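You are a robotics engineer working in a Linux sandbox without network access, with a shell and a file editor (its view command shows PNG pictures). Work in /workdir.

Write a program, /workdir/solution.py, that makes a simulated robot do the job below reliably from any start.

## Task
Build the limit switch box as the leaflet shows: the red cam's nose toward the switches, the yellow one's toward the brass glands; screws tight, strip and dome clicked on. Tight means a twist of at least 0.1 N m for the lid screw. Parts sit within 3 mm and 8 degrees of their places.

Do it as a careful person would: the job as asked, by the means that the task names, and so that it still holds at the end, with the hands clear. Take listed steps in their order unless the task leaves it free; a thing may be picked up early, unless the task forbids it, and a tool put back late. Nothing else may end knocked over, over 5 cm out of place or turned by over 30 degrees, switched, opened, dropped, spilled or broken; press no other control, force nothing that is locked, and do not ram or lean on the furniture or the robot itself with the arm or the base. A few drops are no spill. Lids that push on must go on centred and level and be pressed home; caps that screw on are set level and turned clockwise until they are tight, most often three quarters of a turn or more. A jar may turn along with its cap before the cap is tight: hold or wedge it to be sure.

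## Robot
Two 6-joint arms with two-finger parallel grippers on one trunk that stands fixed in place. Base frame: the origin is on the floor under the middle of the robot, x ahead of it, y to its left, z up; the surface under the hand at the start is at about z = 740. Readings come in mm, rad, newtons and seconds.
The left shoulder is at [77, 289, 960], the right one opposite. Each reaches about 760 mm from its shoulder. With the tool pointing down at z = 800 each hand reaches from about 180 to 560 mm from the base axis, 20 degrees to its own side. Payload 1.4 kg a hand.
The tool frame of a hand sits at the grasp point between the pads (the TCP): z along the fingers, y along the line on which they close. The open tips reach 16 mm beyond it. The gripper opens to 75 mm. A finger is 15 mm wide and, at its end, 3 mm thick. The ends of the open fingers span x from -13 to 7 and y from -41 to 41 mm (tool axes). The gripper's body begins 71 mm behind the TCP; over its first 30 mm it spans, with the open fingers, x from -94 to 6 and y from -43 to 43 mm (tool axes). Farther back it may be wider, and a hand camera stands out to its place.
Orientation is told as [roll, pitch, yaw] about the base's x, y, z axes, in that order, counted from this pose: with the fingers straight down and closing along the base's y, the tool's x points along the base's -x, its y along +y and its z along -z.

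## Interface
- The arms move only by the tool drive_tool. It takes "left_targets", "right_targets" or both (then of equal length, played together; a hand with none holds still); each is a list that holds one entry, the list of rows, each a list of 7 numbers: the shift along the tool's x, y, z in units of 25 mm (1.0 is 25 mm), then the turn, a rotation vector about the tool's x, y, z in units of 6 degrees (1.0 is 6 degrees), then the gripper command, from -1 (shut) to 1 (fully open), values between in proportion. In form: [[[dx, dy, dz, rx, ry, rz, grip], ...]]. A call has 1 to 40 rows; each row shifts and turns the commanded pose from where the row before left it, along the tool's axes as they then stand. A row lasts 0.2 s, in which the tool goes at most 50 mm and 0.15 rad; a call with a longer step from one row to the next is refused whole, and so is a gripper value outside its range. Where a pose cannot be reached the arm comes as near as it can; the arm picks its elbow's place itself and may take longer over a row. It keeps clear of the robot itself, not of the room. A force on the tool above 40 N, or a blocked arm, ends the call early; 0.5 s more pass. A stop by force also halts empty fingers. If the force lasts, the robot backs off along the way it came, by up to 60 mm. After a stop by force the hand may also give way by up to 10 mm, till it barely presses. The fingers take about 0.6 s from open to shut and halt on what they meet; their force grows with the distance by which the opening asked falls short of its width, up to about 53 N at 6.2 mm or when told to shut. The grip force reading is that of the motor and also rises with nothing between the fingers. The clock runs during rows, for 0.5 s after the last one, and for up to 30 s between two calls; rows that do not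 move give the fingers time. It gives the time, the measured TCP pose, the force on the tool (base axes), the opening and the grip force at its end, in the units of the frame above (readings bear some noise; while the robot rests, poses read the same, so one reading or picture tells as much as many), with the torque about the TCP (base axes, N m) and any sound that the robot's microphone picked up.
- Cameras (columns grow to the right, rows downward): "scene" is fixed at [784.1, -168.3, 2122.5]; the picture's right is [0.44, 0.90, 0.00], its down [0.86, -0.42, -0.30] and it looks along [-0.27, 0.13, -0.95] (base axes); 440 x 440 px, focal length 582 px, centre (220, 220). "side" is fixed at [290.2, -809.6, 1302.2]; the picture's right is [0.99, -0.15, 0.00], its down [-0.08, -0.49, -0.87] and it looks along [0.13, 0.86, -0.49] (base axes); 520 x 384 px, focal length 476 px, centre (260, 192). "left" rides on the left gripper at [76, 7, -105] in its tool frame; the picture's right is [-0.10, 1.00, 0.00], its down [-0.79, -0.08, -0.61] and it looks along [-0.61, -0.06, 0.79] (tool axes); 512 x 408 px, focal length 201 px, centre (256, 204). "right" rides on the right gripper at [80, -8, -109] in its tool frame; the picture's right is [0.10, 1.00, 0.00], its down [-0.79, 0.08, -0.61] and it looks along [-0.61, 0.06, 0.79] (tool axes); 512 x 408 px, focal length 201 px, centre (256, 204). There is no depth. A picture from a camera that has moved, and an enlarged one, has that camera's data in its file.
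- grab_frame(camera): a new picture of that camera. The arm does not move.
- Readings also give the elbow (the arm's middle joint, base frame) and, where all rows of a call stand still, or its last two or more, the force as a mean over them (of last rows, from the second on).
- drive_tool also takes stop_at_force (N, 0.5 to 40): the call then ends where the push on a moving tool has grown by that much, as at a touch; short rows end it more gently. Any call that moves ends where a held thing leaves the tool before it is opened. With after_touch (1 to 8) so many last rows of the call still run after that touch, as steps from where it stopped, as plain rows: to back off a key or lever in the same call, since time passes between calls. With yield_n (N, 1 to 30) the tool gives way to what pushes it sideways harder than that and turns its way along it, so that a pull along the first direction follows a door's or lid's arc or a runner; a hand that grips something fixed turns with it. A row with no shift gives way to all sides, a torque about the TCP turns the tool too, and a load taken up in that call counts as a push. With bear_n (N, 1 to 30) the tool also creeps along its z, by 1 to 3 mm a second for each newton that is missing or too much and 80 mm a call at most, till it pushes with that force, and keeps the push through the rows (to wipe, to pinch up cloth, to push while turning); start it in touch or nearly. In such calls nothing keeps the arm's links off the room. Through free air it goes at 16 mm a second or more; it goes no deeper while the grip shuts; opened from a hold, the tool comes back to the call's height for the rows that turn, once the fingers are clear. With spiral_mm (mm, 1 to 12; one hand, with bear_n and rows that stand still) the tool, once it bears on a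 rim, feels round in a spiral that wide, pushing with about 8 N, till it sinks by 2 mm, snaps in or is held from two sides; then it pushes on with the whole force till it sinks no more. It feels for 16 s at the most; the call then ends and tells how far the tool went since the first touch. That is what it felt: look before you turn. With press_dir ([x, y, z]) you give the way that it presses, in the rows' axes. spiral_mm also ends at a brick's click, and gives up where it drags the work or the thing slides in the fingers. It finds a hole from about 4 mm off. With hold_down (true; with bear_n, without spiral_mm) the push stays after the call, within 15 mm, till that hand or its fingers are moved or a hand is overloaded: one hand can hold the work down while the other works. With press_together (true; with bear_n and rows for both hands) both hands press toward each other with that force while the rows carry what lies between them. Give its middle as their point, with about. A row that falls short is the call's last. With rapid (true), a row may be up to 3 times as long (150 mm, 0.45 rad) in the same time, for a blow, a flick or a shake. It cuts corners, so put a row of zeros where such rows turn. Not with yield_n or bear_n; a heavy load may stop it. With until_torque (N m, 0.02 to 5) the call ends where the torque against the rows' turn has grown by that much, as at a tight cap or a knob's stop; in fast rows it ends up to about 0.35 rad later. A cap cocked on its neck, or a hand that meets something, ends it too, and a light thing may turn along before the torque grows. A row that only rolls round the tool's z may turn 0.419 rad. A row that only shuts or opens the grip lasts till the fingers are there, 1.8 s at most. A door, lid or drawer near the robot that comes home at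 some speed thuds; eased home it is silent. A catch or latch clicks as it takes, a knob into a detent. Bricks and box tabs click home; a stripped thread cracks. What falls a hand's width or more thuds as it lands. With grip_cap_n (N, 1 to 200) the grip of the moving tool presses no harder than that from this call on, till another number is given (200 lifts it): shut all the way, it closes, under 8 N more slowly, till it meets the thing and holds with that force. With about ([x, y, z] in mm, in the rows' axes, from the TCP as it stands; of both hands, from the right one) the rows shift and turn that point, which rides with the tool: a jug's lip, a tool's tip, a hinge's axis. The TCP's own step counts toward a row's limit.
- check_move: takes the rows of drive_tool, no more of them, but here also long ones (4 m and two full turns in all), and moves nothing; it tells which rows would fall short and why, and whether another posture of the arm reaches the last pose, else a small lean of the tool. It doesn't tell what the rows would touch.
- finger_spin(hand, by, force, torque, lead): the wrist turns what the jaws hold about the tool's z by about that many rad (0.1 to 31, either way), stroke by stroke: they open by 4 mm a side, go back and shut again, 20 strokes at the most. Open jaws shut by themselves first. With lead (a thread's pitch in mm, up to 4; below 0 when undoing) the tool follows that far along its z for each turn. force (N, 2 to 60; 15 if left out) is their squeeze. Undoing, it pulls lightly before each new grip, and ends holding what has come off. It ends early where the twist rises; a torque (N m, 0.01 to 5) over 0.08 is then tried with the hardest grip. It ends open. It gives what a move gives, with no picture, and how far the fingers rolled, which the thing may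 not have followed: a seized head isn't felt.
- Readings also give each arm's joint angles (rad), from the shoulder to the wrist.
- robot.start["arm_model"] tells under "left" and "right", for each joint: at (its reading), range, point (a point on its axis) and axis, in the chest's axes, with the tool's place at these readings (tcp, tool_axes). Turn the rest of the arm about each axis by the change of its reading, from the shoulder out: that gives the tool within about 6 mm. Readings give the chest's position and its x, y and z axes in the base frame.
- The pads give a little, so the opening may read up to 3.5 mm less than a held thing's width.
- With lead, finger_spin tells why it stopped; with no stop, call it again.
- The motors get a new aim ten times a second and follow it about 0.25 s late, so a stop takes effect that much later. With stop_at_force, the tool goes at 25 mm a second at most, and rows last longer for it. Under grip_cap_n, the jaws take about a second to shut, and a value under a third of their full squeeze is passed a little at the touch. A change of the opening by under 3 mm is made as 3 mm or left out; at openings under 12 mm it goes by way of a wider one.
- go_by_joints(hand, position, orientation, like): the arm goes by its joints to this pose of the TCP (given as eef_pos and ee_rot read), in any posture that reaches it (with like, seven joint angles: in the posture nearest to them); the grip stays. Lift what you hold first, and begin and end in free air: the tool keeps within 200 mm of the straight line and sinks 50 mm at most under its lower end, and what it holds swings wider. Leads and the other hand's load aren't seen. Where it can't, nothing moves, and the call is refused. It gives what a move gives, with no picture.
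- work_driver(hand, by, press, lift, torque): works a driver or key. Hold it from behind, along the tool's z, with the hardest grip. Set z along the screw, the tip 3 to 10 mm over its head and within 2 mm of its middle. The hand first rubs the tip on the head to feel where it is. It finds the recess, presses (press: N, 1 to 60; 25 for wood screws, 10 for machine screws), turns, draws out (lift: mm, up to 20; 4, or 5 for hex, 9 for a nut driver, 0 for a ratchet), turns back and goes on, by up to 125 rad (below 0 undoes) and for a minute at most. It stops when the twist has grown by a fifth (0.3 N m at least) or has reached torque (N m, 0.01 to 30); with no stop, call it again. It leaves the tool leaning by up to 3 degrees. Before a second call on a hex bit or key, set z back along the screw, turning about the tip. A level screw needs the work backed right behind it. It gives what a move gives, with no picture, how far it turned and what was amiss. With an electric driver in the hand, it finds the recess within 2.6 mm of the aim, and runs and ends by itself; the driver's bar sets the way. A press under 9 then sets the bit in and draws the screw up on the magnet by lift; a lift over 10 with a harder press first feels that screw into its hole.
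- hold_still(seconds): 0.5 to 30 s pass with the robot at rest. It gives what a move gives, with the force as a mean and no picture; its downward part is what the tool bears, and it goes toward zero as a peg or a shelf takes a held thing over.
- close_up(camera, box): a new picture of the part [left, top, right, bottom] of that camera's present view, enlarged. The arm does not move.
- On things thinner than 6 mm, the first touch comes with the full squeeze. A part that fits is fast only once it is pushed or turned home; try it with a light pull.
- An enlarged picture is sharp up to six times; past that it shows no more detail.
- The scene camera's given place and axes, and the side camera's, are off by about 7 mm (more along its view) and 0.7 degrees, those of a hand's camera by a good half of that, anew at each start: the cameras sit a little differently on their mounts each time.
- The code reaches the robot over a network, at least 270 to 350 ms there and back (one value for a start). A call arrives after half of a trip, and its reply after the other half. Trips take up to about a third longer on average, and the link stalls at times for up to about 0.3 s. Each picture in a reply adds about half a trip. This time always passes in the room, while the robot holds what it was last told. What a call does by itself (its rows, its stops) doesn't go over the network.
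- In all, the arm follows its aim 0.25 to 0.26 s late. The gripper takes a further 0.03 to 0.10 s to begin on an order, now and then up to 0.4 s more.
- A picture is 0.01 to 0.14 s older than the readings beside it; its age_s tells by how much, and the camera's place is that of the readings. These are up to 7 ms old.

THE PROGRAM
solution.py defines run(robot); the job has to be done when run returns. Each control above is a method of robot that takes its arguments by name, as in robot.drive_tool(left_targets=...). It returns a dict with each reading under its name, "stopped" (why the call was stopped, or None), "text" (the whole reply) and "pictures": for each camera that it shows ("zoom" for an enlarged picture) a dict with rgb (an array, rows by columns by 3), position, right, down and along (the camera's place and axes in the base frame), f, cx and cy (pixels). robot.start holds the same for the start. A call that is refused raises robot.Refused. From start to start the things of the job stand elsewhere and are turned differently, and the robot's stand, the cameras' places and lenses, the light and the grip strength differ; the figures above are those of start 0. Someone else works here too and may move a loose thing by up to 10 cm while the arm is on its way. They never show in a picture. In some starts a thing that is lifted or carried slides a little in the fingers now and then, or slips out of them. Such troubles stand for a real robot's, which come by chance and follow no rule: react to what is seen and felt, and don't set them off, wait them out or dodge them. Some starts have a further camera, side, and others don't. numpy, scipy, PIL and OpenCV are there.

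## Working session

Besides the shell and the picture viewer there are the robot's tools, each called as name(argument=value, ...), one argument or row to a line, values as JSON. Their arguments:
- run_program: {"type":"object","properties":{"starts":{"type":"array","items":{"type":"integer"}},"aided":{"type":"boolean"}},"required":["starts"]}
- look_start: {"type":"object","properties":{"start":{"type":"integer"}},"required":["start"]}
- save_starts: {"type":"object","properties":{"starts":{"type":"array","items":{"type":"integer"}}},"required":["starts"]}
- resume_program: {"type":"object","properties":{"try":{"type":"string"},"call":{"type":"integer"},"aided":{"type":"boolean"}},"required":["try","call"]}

Start 0 reads:
time: 0.0
left_eef_pos: [317.1, 102.4, 978.5]
left_ee_rot: [-0.003, 0.002, -0.002]
left_ft_force: [0.8, 0.6, 0.3]
left_wrist_torque: [0.03, -0.01, -0.01]
left_grip_width: 74.9
left_grip_force: 0.0
left_joint angles: [0.579, 0.34, 0.0, 1.433, 1.37, 1.567, 0.578]
left_elbow: [150.0, 241.0, 1209.0]
right_eef_pos: [302.8, -138.8, 1021.8]
right_ee_rot: [0.004, 0.004, 0.0]
right_ft_force: [-0.3, -0.5, 0.2]
right_wrist_torque: [0.01, -0.01, -0.02]
right_grip_width: 74.9
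right_grip_force: 0.1
right_joint angles: [0.51, 0.234, 0.0, 1.398, 1.511, 1.566, 0.51]
right_elbow: [131.0, -259.9, 1217.0]
chest position: [-0.1, -0.1, 959.7]
chest axes: [[1.0, 0.0, 0.0], [0.0, 1.0, 0.0], [0.0, 0.0, 1.0]]
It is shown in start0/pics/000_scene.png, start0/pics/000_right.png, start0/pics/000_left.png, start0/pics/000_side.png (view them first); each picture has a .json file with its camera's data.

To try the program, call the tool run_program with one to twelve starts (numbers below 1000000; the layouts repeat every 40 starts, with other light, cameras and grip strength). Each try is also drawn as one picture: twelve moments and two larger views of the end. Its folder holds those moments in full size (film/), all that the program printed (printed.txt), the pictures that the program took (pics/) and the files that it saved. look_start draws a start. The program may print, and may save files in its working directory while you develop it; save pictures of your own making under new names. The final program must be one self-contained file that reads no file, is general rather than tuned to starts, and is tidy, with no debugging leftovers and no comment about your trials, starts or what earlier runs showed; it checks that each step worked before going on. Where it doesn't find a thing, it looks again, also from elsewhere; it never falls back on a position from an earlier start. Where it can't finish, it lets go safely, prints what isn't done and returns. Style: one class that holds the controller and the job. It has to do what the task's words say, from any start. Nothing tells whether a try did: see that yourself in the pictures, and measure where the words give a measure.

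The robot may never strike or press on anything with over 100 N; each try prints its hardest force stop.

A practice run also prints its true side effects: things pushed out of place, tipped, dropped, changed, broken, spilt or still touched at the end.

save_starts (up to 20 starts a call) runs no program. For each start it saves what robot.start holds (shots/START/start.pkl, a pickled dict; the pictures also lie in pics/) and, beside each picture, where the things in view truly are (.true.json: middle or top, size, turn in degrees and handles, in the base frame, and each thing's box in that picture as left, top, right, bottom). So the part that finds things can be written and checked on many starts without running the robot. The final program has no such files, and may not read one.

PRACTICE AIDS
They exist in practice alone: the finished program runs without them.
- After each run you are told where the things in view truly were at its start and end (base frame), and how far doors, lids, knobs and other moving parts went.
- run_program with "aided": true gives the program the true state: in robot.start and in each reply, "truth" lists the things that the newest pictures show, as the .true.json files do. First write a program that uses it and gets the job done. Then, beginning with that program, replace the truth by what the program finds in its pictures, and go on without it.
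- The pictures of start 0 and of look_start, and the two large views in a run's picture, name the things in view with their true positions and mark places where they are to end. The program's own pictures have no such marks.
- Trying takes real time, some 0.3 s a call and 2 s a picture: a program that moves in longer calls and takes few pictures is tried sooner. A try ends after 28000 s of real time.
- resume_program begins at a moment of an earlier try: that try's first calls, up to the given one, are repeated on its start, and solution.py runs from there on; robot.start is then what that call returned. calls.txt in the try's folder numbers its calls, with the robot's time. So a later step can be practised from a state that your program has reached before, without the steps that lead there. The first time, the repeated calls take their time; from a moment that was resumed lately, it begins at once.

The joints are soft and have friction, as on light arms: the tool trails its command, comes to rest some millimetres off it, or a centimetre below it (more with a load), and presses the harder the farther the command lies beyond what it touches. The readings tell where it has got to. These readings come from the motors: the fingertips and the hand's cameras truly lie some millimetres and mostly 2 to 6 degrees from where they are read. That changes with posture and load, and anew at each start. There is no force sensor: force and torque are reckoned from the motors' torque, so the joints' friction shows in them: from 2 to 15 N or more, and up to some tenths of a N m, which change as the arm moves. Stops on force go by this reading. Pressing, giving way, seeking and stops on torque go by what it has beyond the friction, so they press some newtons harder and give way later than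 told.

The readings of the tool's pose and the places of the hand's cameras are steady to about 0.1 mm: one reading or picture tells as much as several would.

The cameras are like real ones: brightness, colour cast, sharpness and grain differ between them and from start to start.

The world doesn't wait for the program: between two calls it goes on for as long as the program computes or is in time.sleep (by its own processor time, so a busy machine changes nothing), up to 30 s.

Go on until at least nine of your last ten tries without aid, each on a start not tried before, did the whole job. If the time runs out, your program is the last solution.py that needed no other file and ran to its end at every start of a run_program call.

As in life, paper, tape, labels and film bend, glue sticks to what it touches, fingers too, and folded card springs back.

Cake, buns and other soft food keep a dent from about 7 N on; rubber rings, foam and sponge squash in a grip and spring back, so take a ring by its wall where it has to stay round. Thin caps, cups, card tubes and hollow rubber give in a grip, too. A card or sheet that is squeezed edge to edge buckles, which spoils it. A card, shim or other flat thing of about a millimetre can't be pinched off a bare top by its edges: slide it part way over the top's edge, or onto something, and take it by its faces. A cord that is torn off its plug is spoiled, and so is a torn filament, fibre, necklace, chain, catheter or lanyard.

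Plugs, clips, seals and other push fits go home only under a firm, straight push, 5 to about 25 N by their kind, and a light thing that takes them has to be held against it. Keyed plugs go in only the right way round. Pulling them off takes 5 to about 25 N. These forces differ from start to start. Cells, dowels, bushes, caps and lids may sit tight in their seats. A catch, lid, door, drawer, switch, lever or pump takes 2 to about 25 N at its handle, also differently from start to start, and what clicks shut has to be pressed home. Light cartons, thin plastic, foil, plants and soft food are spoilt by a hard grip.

```bash
cd /workdir; ls -laR . | head -50; cat start0/pics/*.json; nproc; free -g; python3 -V; pip list 2>/dev/null
```

```text
.:
total 16
drwxr-xr-x  4 agent agent 4096 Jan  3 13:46 .
drwxr-xr-x 22 root  root  4096 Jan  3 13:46 ..
drwxr-xr-x  2 agent agent 4096 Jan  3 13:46 pics
drwxr-xr-x  3 agent agent 4096 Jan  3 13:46 start0

./pics:
total 8
drwxr-xr-x 2 agent agent 4096 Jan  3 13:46 .
drwxr-xr-x 4 agent agent 4096 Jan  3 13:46 ..

./start0:
total 12
drwxr-xr-x 3 agent agent 4096 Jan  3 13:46 .
drwxr-xr-x 4 agent agent 4096 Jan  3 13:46 ..
drwxr-xr-x 2 agent agent 4096 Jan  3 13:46 pics

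./start0/pics:
total 1216
drwxr-xr-x 2 agent agent   4096 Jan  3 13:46 .
drwxr-xr-x 3 agent agent   4096 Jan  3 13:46 ..
-rw-r--r-- 1 agent agent    198 Jan  1  1970 000_left.json
-rw-r--r-- 1 agent agent 350704 Jan  1  1970 000_left.png
-rw-r--r-- 1 agent agent    195 Jan  1  1970 000_right.json
-rw-r--r-- 1 agent agent 294019 Jan  1  1970 000_right.png
-rw-r--r-- 1 agent agent    195 Jan  1  1970 000_scene.json
-rw-r--r-- 1 agent agent 268854 Jan  1  1970 000_scene.png
-rw-r--r-- 1 agent agent    197 Jan  1  1970 000_side.json
-rw-r--r-- 1 agent agent 299228 Jan  1  1970 000_side.png
{"position": [241.6, 110.9, 1082.4], "right": [0.0989, 0.9951, -0.0042], "down": [0.7882, -0.0758, 0.6107], "along": [0.6074, -0.0637, -0.7919], "f": 200.9, "cx": 256.0, "cy": 204.0, "age_s": 0.021}{"position": [222.7, -146.3, 1131.7], "right": [-0.0984, 0.9952, 0.0037], "down": [0.7889, 0.0757, 0.6099], "along": [0.6065, 0.063, -0.7925], "f": 200.9, "cx": 256.0, "cy": 204.0, "age_s": 0.05}{"position": [784.1, -168.3, 2122.5], "right": [0.4385, 0.8987, 0.0], "down": [0.8561, -0.4178, -0.3042], "along": [-0.2734, 0.1334, -0.9526], "f": 582.5, "cx": 220.0, "cy": 220.0, "age_s": 0.09}{"position": [290.2, -809.6, 1302.2], "right": [0.9882, -0.1534, 0.0], "down": [-0.0757, -0.4878, -0.8697], "along": [0.1334, 0.8594, -0.4936], "f": 475.9, "cx": 260.0, "cy": 192.0, "age_s": 0.121}2
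               total        used        free      shared  buff/cache   available
Mem:               3           0           3           0           0           3
Swap:              0           0           0
Python 3.13.15
```

View /workdir/start0/pics/000_scene.png

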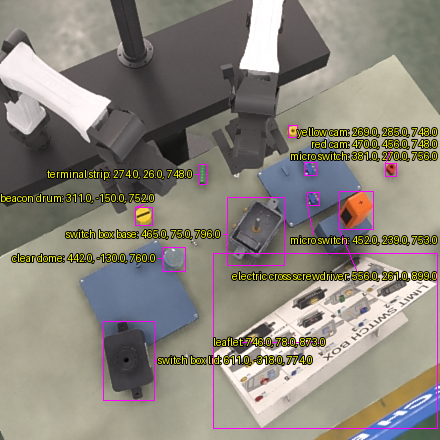

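View /workdir/start0/pics/000_right.png

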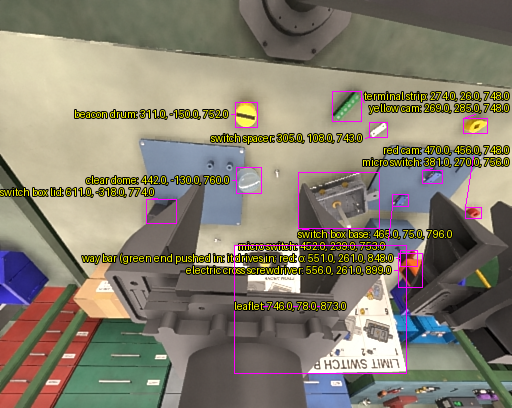

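View /workdir/start0/pics/000_left.png

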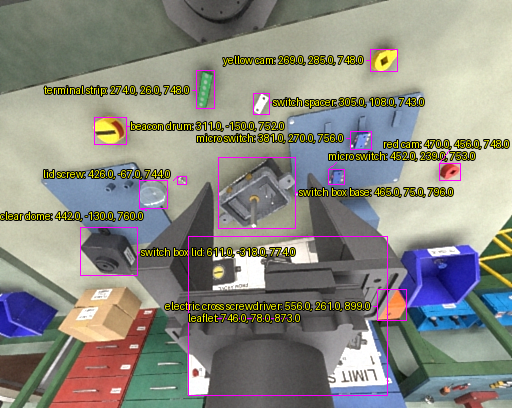

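View /workdir/start0/pics/000_side.png

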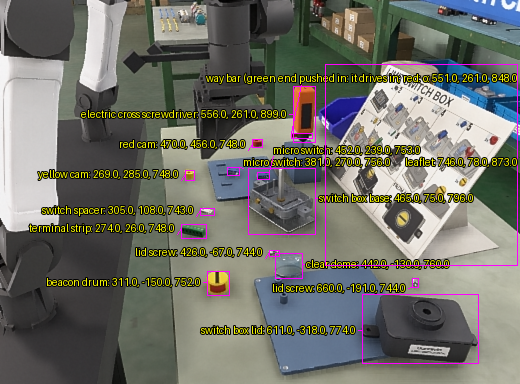

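save_starts(
  starts=[0,1,2,3,4,5,6,7,8,9,10,11,12,13,14,15,16,17,18,19],
)

```text
shots/0: start.pkl, pics/000_scene.true.json, pics/000_right.true.json, pics/000_left.true.json, pics/000_side.true.json
shots/1: start.pkl, pics/000_scene.true.json, pics/000_right.true.json, pics/000_left.true.json, pics/000_side.true.json
shots/2: start.pkl, pics/000_scene.true.json, pics/000_right.true.json, pics/000_left.true.json, pics/000_side.true.json
shots/3: start.pkl, pics/000_scene.true.json, pics/000_right.true.json, pics/000_left.true.json, pics/000_side.true.json
shots/4: start.pkl, pics/000_scene.true.json, pics/000_right.true.json, pics/000_left.true.json, pics/000_side.true.json
shots/5: start.pkl, pics/000_scene.true.json, pics/000_right.true.json, pics/000_left.true.json, pics/000_side.true.json
shots/6: start.pkl, pics/000_scene.true.json, pics/000_right.true.json, pics/000_left.true.json, pics/000_side.true.json
shots/7: start.pkl, pics/000_scene.true.json, pics/000_right.true.json, pics/000_left.true.json, pics/000_side.true.json
shots/8: start.pkl, pics/000_scene.true.json, pics/000_right.true.json, pics/000_left.true.json, pics/000_side.true.json
shots/9: start.pkl, pics/000_scene.true.json, pics/000_right.true.json, pics/000_left.true.json, pics/000_side.true.json
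shots/10: start.pkl, pics/000_scene.true.json, pics/000_right.true.json, pics/000_left.true.json, pics/000_side.true.json
shots/11: start.pkl, pics/000_scene.true.json, pics/000_right.true.json, pics/000_left.true.json, pics/000_side.true.json
shots/12: start.pkl, pics/000_scene.true.json, pics/000_right.true.json, pics/000_left.true.json, pics/000_side.true.json
shots/13: start.pkl, pics/000_scene.true.json, pics/000_right.true.json, pics/000_left.true.json, pics/000_side.true.json
shots/14: start.pkl, pics/000_scene.true.json, pics/000_right.true.json, pics/000_left.true.json, pics/000_side.true.json
shots/15: start.pkl, pics/000_scene.true.json, pics/000_right.true.json, pics/000_left.true.json, pics/000_side.true.json
shots/16: start.pkl, pics/000_scene.true.json, pics/000_right.true.json, pics/000_left.true.json, pics/000_side.true.json
shots/17: start.pkl, pics/000_scene.true.json, pics/000_right.true.json, pics/000_left.true.json, pics/000_side.true.json
shots/18: start.pkl, pics/000_scene.true.json, pics/000_right.true.json, pics/000_left.true.json, pics/000_side.true.json
shots/19: start.pkl, pics/000_scene.true.json, pics/000_right.true.json, pics/000_left.true.json, pics/000_side.true.json
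```

```bash
cd /workdir; ls shots/0 shots/0/pics; cat shots/0/pics/*scene.true.json; python3 -c "
import pickle
d=pickle.load(open('shots/0/start.pkl','rb'))
for k,v in d.items():
    if k!='pictures': print(k,':',v)
print({k:{kk:(vv.shape if kk=='rgb' else vv) for kk,vv in v.items()} for k,v in d['pictures'].items()})
"; python3 -c "import cv2,scipy,numpy;print(cv2.__version__,scipy.__version__,numpy.__version__)"; python3 -c "import torch"; python3 -c "import sklearn"; python3 -c "import matplotlib"; which gcc g++ cc
```

```text
shots/0:
pics
start.pkl

shots/0/pics:
000_left.json
000_left.png
000_left.true.json
000_right.json
000_right.png
000_right.true.json
000_scene.json
000_scene.png
000_scene.true.json
000_side.json
000_side.png
000_side.true.json
{"time_s": 0.0, "things": [{"name": "switch box base", "centre": [465.0, 75.0, 796.0], "size": [175.0, 93.0, 113.0], "yaw": -60.0, "tilt": 0, "foot_top_z": [740.0, 853.0], "box": [227, 197, 284, 265]}, {"name": "micro switch", "centre": [381.0, 270.0, 756.0], "size": [28.0, 28.0, 10.0], "yaw": -91.0, "tilt": 14, "foot_top_z": [748.0, 765.0], "box": [304, 162, 316, 175]}, {"name": "micro switch", "centre": [452.0, 239.0, 753.0], "size": [28.0, 28.0, 10.0], "yaw": -91.0, "tilt": 0, "foot_top_z": [748.0, 758.0], "box": [307, 192, 319, 205]}, {"name": "switch spacer", "centre": [305.0, 108.0, 743.0], "size": [12.0, 28.0, 6.0], "yaw": -127.0, "tilt": 0, "foot_top_z": [740.0, 746.0]}, {"name": "red cam", "centre": [470.0, 456.0, 748.0], "size": [29.0, 23.0, 16.0], "yaw": -20.0, "tilt": 0, "foot_top_z": [740.0, 756.0], "box": [385, 163, 396, 176]}, {"name": "yellow cam", "centre": [269.0, 285.0, 748.0], "size": [29.0, 23.0, 16.0], "yaw": 118.0, "tilt": 0, "foot_top_z": [740.0, 756.0], "box": [288, 125, 297, 137]}, {"name": "switch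 box lid", "centre": [611.0, -318.0, 774.0], "size": [175.0, 88.0, 57.0], "yaw": -12.0, "tilt": 4, "foot_top_z": [739.0, 809.0], "box": [103, 321, 154, 400]}, {"name": "beacon drum", "centre": [311.0, -150.0, 752.0], "size": [38.0, 38.0, 24.0], "yaw": 87.0, "tilt": 0, "foot_top_z": [740.0, 764.0], "box": [135, 207, 152, 225]}, {"name": "terminal strip", "centre": [274.0, 26.0, 748.0], "size": [14.0, 48.0, 16.0], "yaw": 62.0, "tilt": 0, "foot_top_z": [740.0, 756.0], "box": [199, 164, 206, 184]}, {"name": "lid screw", "centre": [660.0, -191.0, 744.0], "size": [11.0, 11.0, 19.0], "yaw": 12.0, "tilt": 78, "foot_top_z": [736.0, 752.0]}, {"name": "lid screw", "centre": [426.0, -67.0, 744.0], "size": [11.0, 11.0, 19.0], "yaw": 70.0, "tilt": 78, "foot_top_z": [736.0, 752.0]}, {"name": "clear dome", "centre": [442.0, -130.0, 760.0], "size": [49.0, 49.0, 30.0], "yaw": 103.0, "tilt": 15, "foot_top_z": [739.0, 782.0], "box": [162, 247, 185, 271]}, {"name": "electric cross screwdriver", "centre": [556.0, 261.0, 899.0], "size": [42.0, 42.0, 134.0], "yaw": -87.0, "tilt": 0, "foot_top_z": [832.0, 966.0], "box": [339, 191, 373, 229]}, {"name": "way bar (green end pushed in: it drives in; red: o", "centre": [551.0, 261.0, 848.0], "moves": "slides", "axis": [-1.0, -0.05, -0.01], "now": 5.0, "shut_open": [-5.0, 5.0]}, {"name": "leaflet", "centre": [746.0, 78.0, 873.0], "size": [420.0, 193.0, 265.0], "yaw": -82.0, "tilt": 0, "foot_top_z": [740.0, 1005.0], "box": [213, 253, 437, 428]}]}stopped : None
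text : time: 0.0
left_eef_pos: [317.1, 102.4, 978.5]
left_ee_rot: [-0.003, 0.002, -0.002]
left_ft_force: [0.8, 0.6, 0.3]
left_wrist_torque: [0.03, -0.01, -0.01]
left_grip_width: 74.9
left_grip_force: 0.0
left_joint angles: [0.579, 0.34, 0.0, 1.433, 1.37, 1.567, 0.578]
left_elbow: [150.0, 241.0, 1209.0]
right_eef_pos: [302.8, -138.8, 1021.8]
right_ee_rot: [0.004, 0.004, 0.0]
right_ft_force: [-0.3, -0.5, 0.2]
right_wrist_torque: [0.01, -0.01, -0.02]
right_grip_width: 74.9
right_grip_force: 0.1
right_joint angles: [0.51, 0.234, 0.0, 1.398, 1.511, 1.566, 0.51]
right_elbow: [131.0, -259.9, 1217.0]
chest position: [-0.1, -0.1, 959.7]
chest axes: [[1.0, 0.0, 0.0], [0.0, 1.0, 0.0], [0.0, 0.0, 1.0]]
time : 0.0
left_eef_pos : [317.1, 102.4, 978.5]
left_ee_rot : [-0.003, 0.002, -0.002]
left_ft_force : [0.8, 0.6, 0.3]
left_wrist_torque : [0.03, -0.01, -0.01]
left_grip_width : 74.9
left_grip_force : 0.0
left_joint angles : [0.579, 0.34, 0.0, 1.433, 1.37, 1.567, 0.578]
left_elbow : [150.0, 241.0, 1209.0]
right_eef_pos : [302.8, -138.8, 1021.8]
right_ee_rot : [0.004, 0.004, 0.0]
right_ft_force : [-0.3, -0.5, 0.2]
right_wrist_torque : [0.01, -0.01, -0.02]
right_grip_width : 74.9
right_grip_force : 0.1
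right_joint angles : [0.51, 0.234, 0.0, 1.398, 1.511, 1.566, 0.51]
right_elbow : [131.0, -259.9, 1217.0]
chest position : [-0.1, -0.1, 959.7]
chest axes : [[1.0, 0.0, 0.0], [0.0, 1.0, 0.0], [0.0, 0.0, 1.0]]
arm_model : {'left': {'at': [0.5791, 0.34016, 0.0, 1.43222, 1.36939, 1.56661, 0.5777], 'range': [[-2.58309, 3.01942], [-1.53589, 2.05949], [0.0, 0.0], [0.03491, 3.05433], [-1.53589, 1.53589], [0.03491, 3.10669], [-2.05949, 2.05949]], 'point': [[60.0, 300.0, -40.9], [76.7, 289.0, 0.0], [76.7, 289.0, 0.0], [150.4, 240.8, 248.9], [361.4, 102.9, 258.6], [394.5, 81.3, 184.6], [361.3, 102.8, 149.3]], 'axis': [[0.0, 0.0, -1.0], [0.5472, 0.837, 0.0], [0.0, 0.0, 0.0], [0.5472, 0.837, 0.0], [0.5472, 0.837, 0.0], [0.837, -0.5472, -0.0002], [0.0025, 0.0035, 1.0]], 'slides': [False, False, False, False, False, False, False], 'tcp': [317.0, 102.4, 18.4], 'tool_axes': [[-1.0, 0.0014, 0.0025], [0.0014, 1.0, -0.0035], [-0.0025, -0.0035, -1.0]]}, 'right': {'at': [0.50946, 0.23335, 0.0, 1.39783, 1.5118, 1.56608, 0.50876], 'range': [[-2.58309, 3.01942], [-1.53589, 2.05949], [0.0, 0.0], [0.03491, 3.05433], [-1.53589, 1.53589], [0.03491, 3.10669], [-2.05949, 2.05949]], 'point': [[60.0, -300.0, -40.9], [77.4, -290.2, 0.0], [77.4, -290.2, 0.0], [130.7, -260.5, 256.8], [347.4, -139.4, 302.0], [381.8, -120.2, 227.9], [347.2, -139.4, 192.7]], 'axis': [[0.0, 0.0, 1.0], [-0.4877, 0.873, 0.0], [0.0, 0.0, 0.0], [-0.4877, 0.873, 0.0], [-0.4877, 0.873, 0.0], [-0.873, -0.4877, 0.0014], [-0.0036, 0.0035, -1.0]], 'slides': [False, False, False, False, False, False, False], 'tcp': [302.7, -138.9, 61.8], 'tool_axes': [[-1.0, -0.0006, 0.0036], [-0.0006, 1.0, 0.0035], [-0.0036, 0.0035, -1.0]]}}
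{'scene': {'position': array([ 784.1, -168.3, 2122.5]), 'right': array([0.4385, 0.8987, 0.    ]), 'down': array([ 0.8561, -0.4178, -0.3042]), 'along': array([-0.2734,  0.1334, -0.9526]), 'f': 582.5, 'cx': 220.0, 'cy': 220.0, 'age_s': 0.09, 'rgb': (440, 440, 3)}, 'right': {'position': array([ 222.7, -146.3, 1131.7]), 'right': array([-0.0984,  0.9952,  0.0037]), 'down': array([0.7889, 0.0757, 0.6099]), 'along': array([ 0.6065,  0.063 , -0.7925]), 'f': 200.9, 'cx': 256.0, 'cy': 204.0, 'age_s': 0.05, 'rgb': (408, 512, 3)}, 'left': {'position': array([ 241.6,  110.9, 1082.4]), 'right': array([ 0.0989,  0.9951, -0.0042]), 'down': array([ 0.7882, -0.0758,  0.6107]), 'along': array([ 0.6074, -0.0637, -0.7919]), 'f': 200.9, 'cx': 256.0, 'cy': 204.0, 'age_s': 0.021, 'rgb': (408, 512, 3)}, 'side': {'position': array([ 290.2, -809.6, 1302.2]), 'right': array([ 0.9882, -0.1534,  0.    ]), 'down': array([-0.0757, -0.4878, -0.8697]), 'along': array([ 0.1334,  0.8594, -0.4936]), 'f': 475.9, 'cx': 260.0, 'cy': 192.0, 'age_s': 0.121, 'rgb': (384, 520, 3)}}
4.12.0 1.16.1 2.3.5Traceback (most recent call last):
  File "<string>", line 1, in <module>
    import torch
ModuleNotFoundError: No module named 'torch'
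Traceback (most recent call last):
  File "<string>", line 1, in <module>
    import sklearn
ModuleNotFoundError: No module named 'sklearn'
Traceback (most recent call last):
  File "<string>", line 1, in <module>
    import matplotlib
ModuleNotFoundError: No module named 'matplotlib'
which: no gcc in (/usr/local/sbin:/usr/local/bin:/usr/sbin:/usr/bin:/sbin:/bin)
which: no g++ in (/usr/local/sbin:/usr/local/bin:/usr/sbin:/usr/bin:/sbin:/bin)
which: no cc in (/usr/local/sbin:/usr/local/bin:/usr/sbin:/usr/bin:/sbin:/bin)
```

save_starts(
  starts=[20,21,22,23,24,25,26,27,28,29,30,31,32,33,34,35,36,37,38,39],
)

```text
shots/20: start.pkl, pics/000_scene.true.json, pics/000_right.true.json, pics/000_left.true.json, pics/000_side.true.json
shots/21: start.pkl, pics/000_scene.true.json, pics/000_right.true.json, pics/000_left.true.json, pics/000_side.true.json
shots/22: start.pkl, pics/000_scene.true.json, pics/000_right.true.json, pics/000_left.true.json, pics/000_side.true.json
shots/23: start.pkl, pics/000_scene.true.json, pics/000_right.true.json, pics/000_left.true.json, pics/000_side.true.json
shots/24: start.pkl, pics/000_scene.true.json, pics/000_right.true.json, pics/000_left.true.json, pics/000_side.true.json
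shots/25: start.pkl, pics/000_scene.true.json, pics/000_right.true.json, pics/000_left.true.json, pics/000_side.true.json
shots/26: start.pkl, pics/000_scene.true.json, pics/000_right.true.json, pics/000_left.true.json, pics/000_side.true.json
shots/27: start.pkl, pics/000_scene.true.json, pics/000_right.true.json, pics/000_left.true.json, pics/000_side.true.json
shots/28: start.pkl, pics/000_scene.true.json, pics/000_right.true.json, pics/000_left.true.json, pics/000_side.true.json
shots/29: start.pkl, pics/000_scene.true.json, pics/000_right.true.json, pics/000_left.true.json, pics/000_side.true.json
shots/30: start.pkl, pics/000_scene.true.json, pics/000_right.true.json, pics/000_left.true.json, pics/000_side.true.json
shots/31: start.pkl, pics/000_scene.true.json, pics/000_right.true.json, pics/000_left.true.json, pics/000_side.true.json
shots/32: start.pkl, pics/000_scene.true.json, pics/000_right.true.json, pics/000_left.true.json, pics/000_side.true.json
shots/33: start.pkl, pics/000_scene.true.json, pics/000_right.true.json, pics/000_left.true.json, pics/000_side.true.json
shots/34: start.pkl, pics/000_scene.true.json, pics/000_right.true.json, pics/000_left.true.json, pics/000_side.true.json
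shots/35: start.pkl, pics/000_scene.true.json, pics/000_right.true.json, pics/000_left.true.json, pics/000_side.true.json
shots/36: start.pkl, pics/000_scene.true.json, pics/000_right.true.json, pics/000_left.true.json, pics/000_side.true.json
shots/37: start.pkl, pics/000_scene.true.json, pics/000_right.true.json, pics/000_left.true.json, pics/000_side.true.json
shots/38: start.pkl, pics/000_scene.true.json, pics/000_right.true.json, pics/000_left.true.json, pics/000_side.true.json
shots/39: start.pkl, pics/000_scene.true.json, pics/000_right.true.json, pics/000_left.true.json, pics/000_side.true.json
```

```bash
cd /workdir; cat > solution.py <<'EOF'
import numpy as np
from PIL import Image
def run(robot):
    def cu(cam, box, name):
        r = robot.close_up(camera=cam, box=box)
        p = r['pictures']['zoom']
        print(name, p['rgb'].shape, p['f'], p['cx'], p['cy'], r['time'] if 'time' in r else None)
        Image.fromarray(p['rgb']).save(name+'.png')
    cu('scene',[210,250,440,430],'leaf_scene')
    cu('scene',[210,320,320,430],'leaf_scene1')
    cu('scene',[290,270,400,380],'leaf_scene2')
    cu('side',[320,60,520,270],'leaf_side')
    cu('side',[240,150,330,240],'base_side')
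    cu('left',[210,150,300,235],'base_left')
    cu('scene',[220,190,295,265],'base_scene')
    cu('left',[280,80,440,240],'plate_left')
    cu('left',[50,110,200,280],'plate2_left')
    cu('side',[260,70,360,210],'driver_side')
    cu('side',[240,230,500,380],'lid_side')
EOF
```

```text
(no output)
```

run_program(
  starts=[0],
  aided=true,
)

```text
start 0: the program ran to its end; ended at 6 s after 11 calls; force stops 0; side effects: none; picture: runs/003_start0/film.png
truly, at the start (base frame, mm): switch box base middle [465.0, 75.0, 796.0], turned -60.0 degrees; micro switch middle [381.0, 270.0, 756.0], turned -91.0 degrees; micro switch middle [452.0, 239.0, 753.0], turned -91.0 degrees; switch spacer middle [305.0, 108.0, 743.0], turned -127.0 degrees; red cam middle [470.0, 456.0, 748.0], turned -20.0 degrees; yellow cam middle [269.0, 285.0, 748.0], turned 118.0 degrees; switch box lid middle [611.0, -318.0, 774.0], turned -12.0 degrees; beacon drum middle [311.0, -150.0, 752.0], turned 87.0 degrees; terminal strip middle [274.0, 26.0, 748.0], turned 62.0 degrees; lid screw middle [660.0, -191.0, 744.0], turned 12.0 degrees; lid screw middle [426.0, -67.0, 744.0], turned 70.0 degrees; clear dome middle [442.0, -130.0, 760.0], turned 103.0 degrees; electric cross screwdriver middle [556.0, 261.0, 899.0], turned -87.0 degrees; way bar (green end pushed in: it drives in; red: o middle [551.0, 261.0, 848.0], slid to 5.0 (shut -5.0, open 5.0); leaflet middle [746.0, 78.0, 873.0], turned -82.0 degrees
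truly, at the end (base frame, mm): switch box base middle [465.0, 75.0, 796.0], turned -60.0 degrees; micro switch middle [381.0, 270.0, 756.0], turned -91.0 degrees; micro switch middle [452.0, 239.0, 753.0], turned -91.0 degrees; switch spacer middle [305.0, 108.0, 743.0], turned -127.0 degrees; red cam middle [470.0, 456.0, 748.0], turned -20.0 degrees; yellow cam middle [269.0, 285.0, 748.0], turned 118.0 degrees; switch box lid middle [611.0, -318.0, 774.0], turned -12.0 degrees; beacon drum middle [311.0, -150.0, 752.0], turned 87.0 degrees; terminal strip middle [274.0, 26.0, 748.0], turned 62.0 degrees; lid screw middle [660.0, -191.0, 744.0], turned 12.0 degrees; lid screw middle [426.0, -67.0, 744.0], turned 70.0 degrees; clear dome middle [442.0, -130.0, 760.0], turned 103.0 degrees; electric cross screwdriver middle [556.0, 261.0, 899.0], turned -87.0 degrees; way bar (green end pushed in: it drives in; red: o middle [551.0, 261.0, 848.0], slid to 5.0 (shut -5.0, open 5.0); leaflet middle [746.0, 78.0, 873.0], turned -82.0 degrees
truly, parts that move: way bar (green end pushed in: it drives in; red: o slides from -5 (shut) to 5 (open) mm: 5 at the start, 5 to 5 on the way, 5 at the end; electric cross screwdriver shaft turns from 0 (shut) to 360 (open) degrees: 0 at the start, 0 to 0 on the way, 0 at the end
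leaf_scene (440, 440, 3) 1114.4 19.1 19.1 None
leaf_scene1 (440, 440, 3) 2330.0 40.0 -400.0 None
leaf_scene2 (440, 440, 3) 2330.0 -280.0 -200.0 None
leaf_side (384, 520, 3) 870.2 44.6 241.4 None
base_side (384, 520, 3) 2030.5 153.3 179.2 None
base_left (408, 512, 3) 964.5 260.8 259.2 None
base_scene (440, 440, 3) 3417.4 0.0 176.0 None
plate_left (408, 512, 3) 512.4 -9.2 316.2 None
plate2_left (408, 512, 3) 482.3 570.4 225.6 None
driver_side (384, 520, 3) 1305.3 122.9 334.6 None
lid_side (384, 520, 3) 951.8 40.0 0.0 None
```

```bash
cd /workdir; ls -R runs | head -80; cat runs/003_start0/calls.txt
```

```text
runs:
003_start0

runs/003_start0:
base_left.png
base_scene.png
base_side.png
calls.txt
driver_side.png
film
film.png
leaf_scene.png
leaf_scene1.png
leaf_scene2.png
leaf_side.png
lid_side.png
pics
plate2_left.png
plate_left.png
printed.txt
solution.py

runs/003_start0/film:
00_0s.png
01_0s.png
02_0s.png
03_6s.png
04_6s.png
05_6s.png
06_6s.png
07_6s.png
08_6s.png
09_6s.png
10_6s.png
11_6s.png

runs/003_start0/pics:
000_left.json
000_left.png
000_right.json
000_right.png
000_scene.json
000_scene.png
000_side.json
000_side.png
001_zoom.json
001_zoom.png
002_zoom.json
002_zoom.png
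003_zoom.json
003_zoom.png
004_zoom.json
004_zoom.png
005_zoom.json
005_zoom.png
006_zoom.json
006_zoom.png
007_zoom.json
007_zoom.png
008_zoom.json
008_zoom.png
009_zoom.json
009_zoom.png
010_zoom.json
010_zoom.png
012_zoom.json
012_zoom.png
1 0.2 s close_up
2 0.8 s close_up
3 1.4 s close_up
4 1.9 s close_up
5 2.5 s close_up
6 3.1 s close_up
7 3.7 s close_up
8 4.3 s close_up
9 4.9 s close_up
10 5.5 s close_up
11 6.1 s close_up
```

View /workdir/runs/003_start0/film.png

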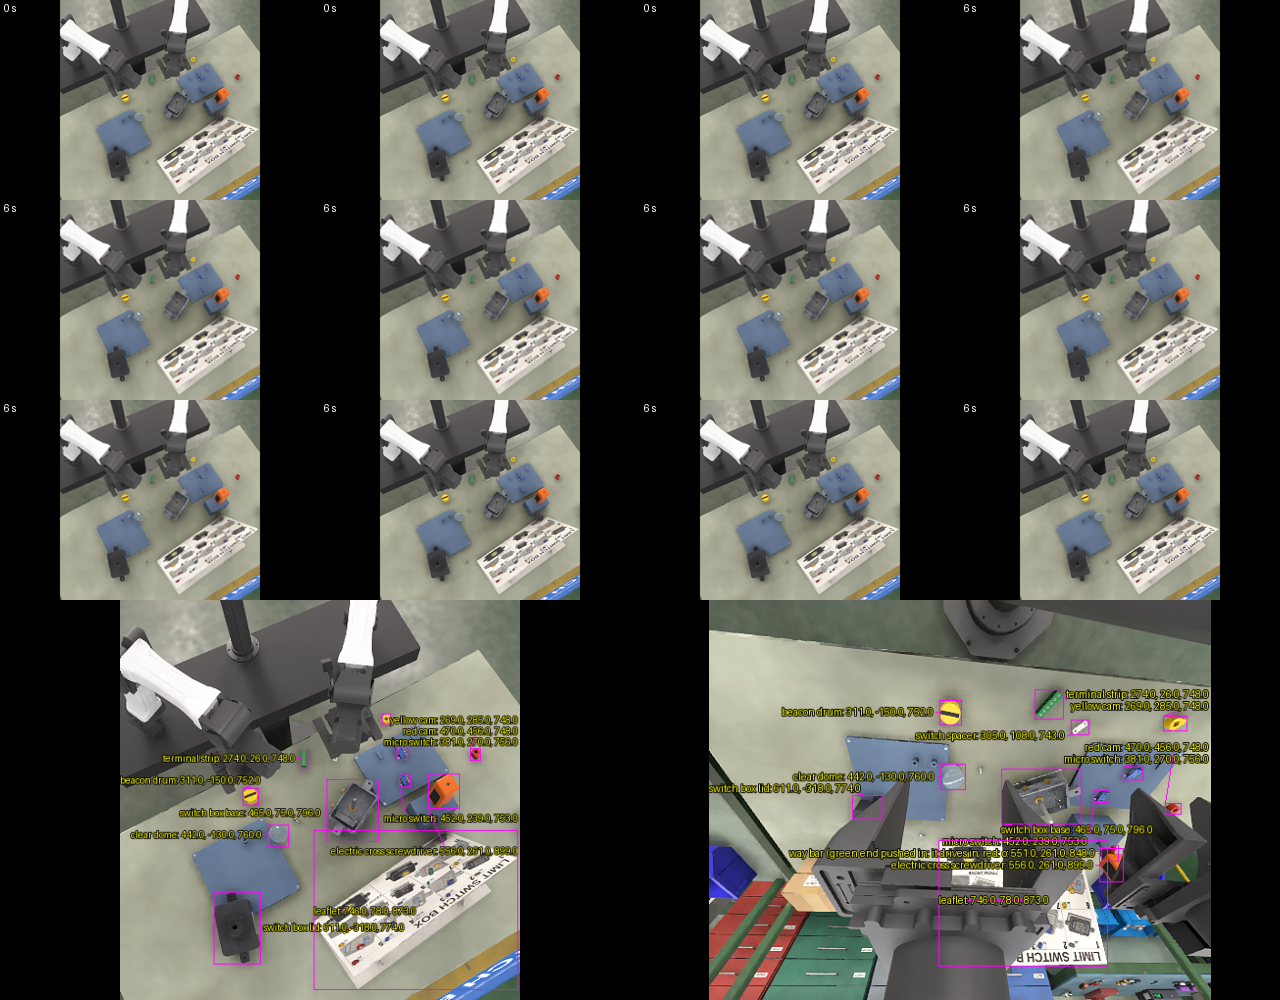

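```bash
cd /workdir; cat > mont.py <<'EOF'
import sys, numpy as np
from PIL import Image, ImageDraw
def mont(files, out, cols=3, scale=1.0, label=True):
    ims=[Image.open(f).convert('RGB') if isinstance(f,str) else Image.fromarray(f) for f in files]
    ims=[i.resize((int(i.width*scale),int(i.height*scale)),Image.LANCZOS) for i in ims]
    w=max(i.width for i in ims);h=max(i.height for i in ims)
    rows=(len(ims)+cols-1)//cols
    M=Image.new('RGB',(w*cols,h*rows))
    for k,i in enumerate(ims):
        M.paste(i,((k%cols)*w,(k//cols)*h))
        if label:
            t=files[k].split('/')[-1] if isinstance(files[k],str) else str(k)
            ImageDraw.Draw(M).text(((k%cols)*w+3,(k//cols)*h+3),t,fill=(255,0,255))
    M.save(out)
if __name__=='__main__':
    mont(sys.argv[4:],sys.argv[1],int(sys.argv[2]),float(sys.argv[3]))
EOF
cd runs/003_start0; python3 ../../mont.py /tmp/a.png 2 1.5 leaf_scene.png leaf_scene1.png leaf_scene2.png leaf_side.png;  python3 ../../mont.py /tmp/b.png 3 1 base_left.png base_scene.png base_side.png plate_left.png plate2_left.png driver_side.png lid_side.png
```

```text
(no output)
```

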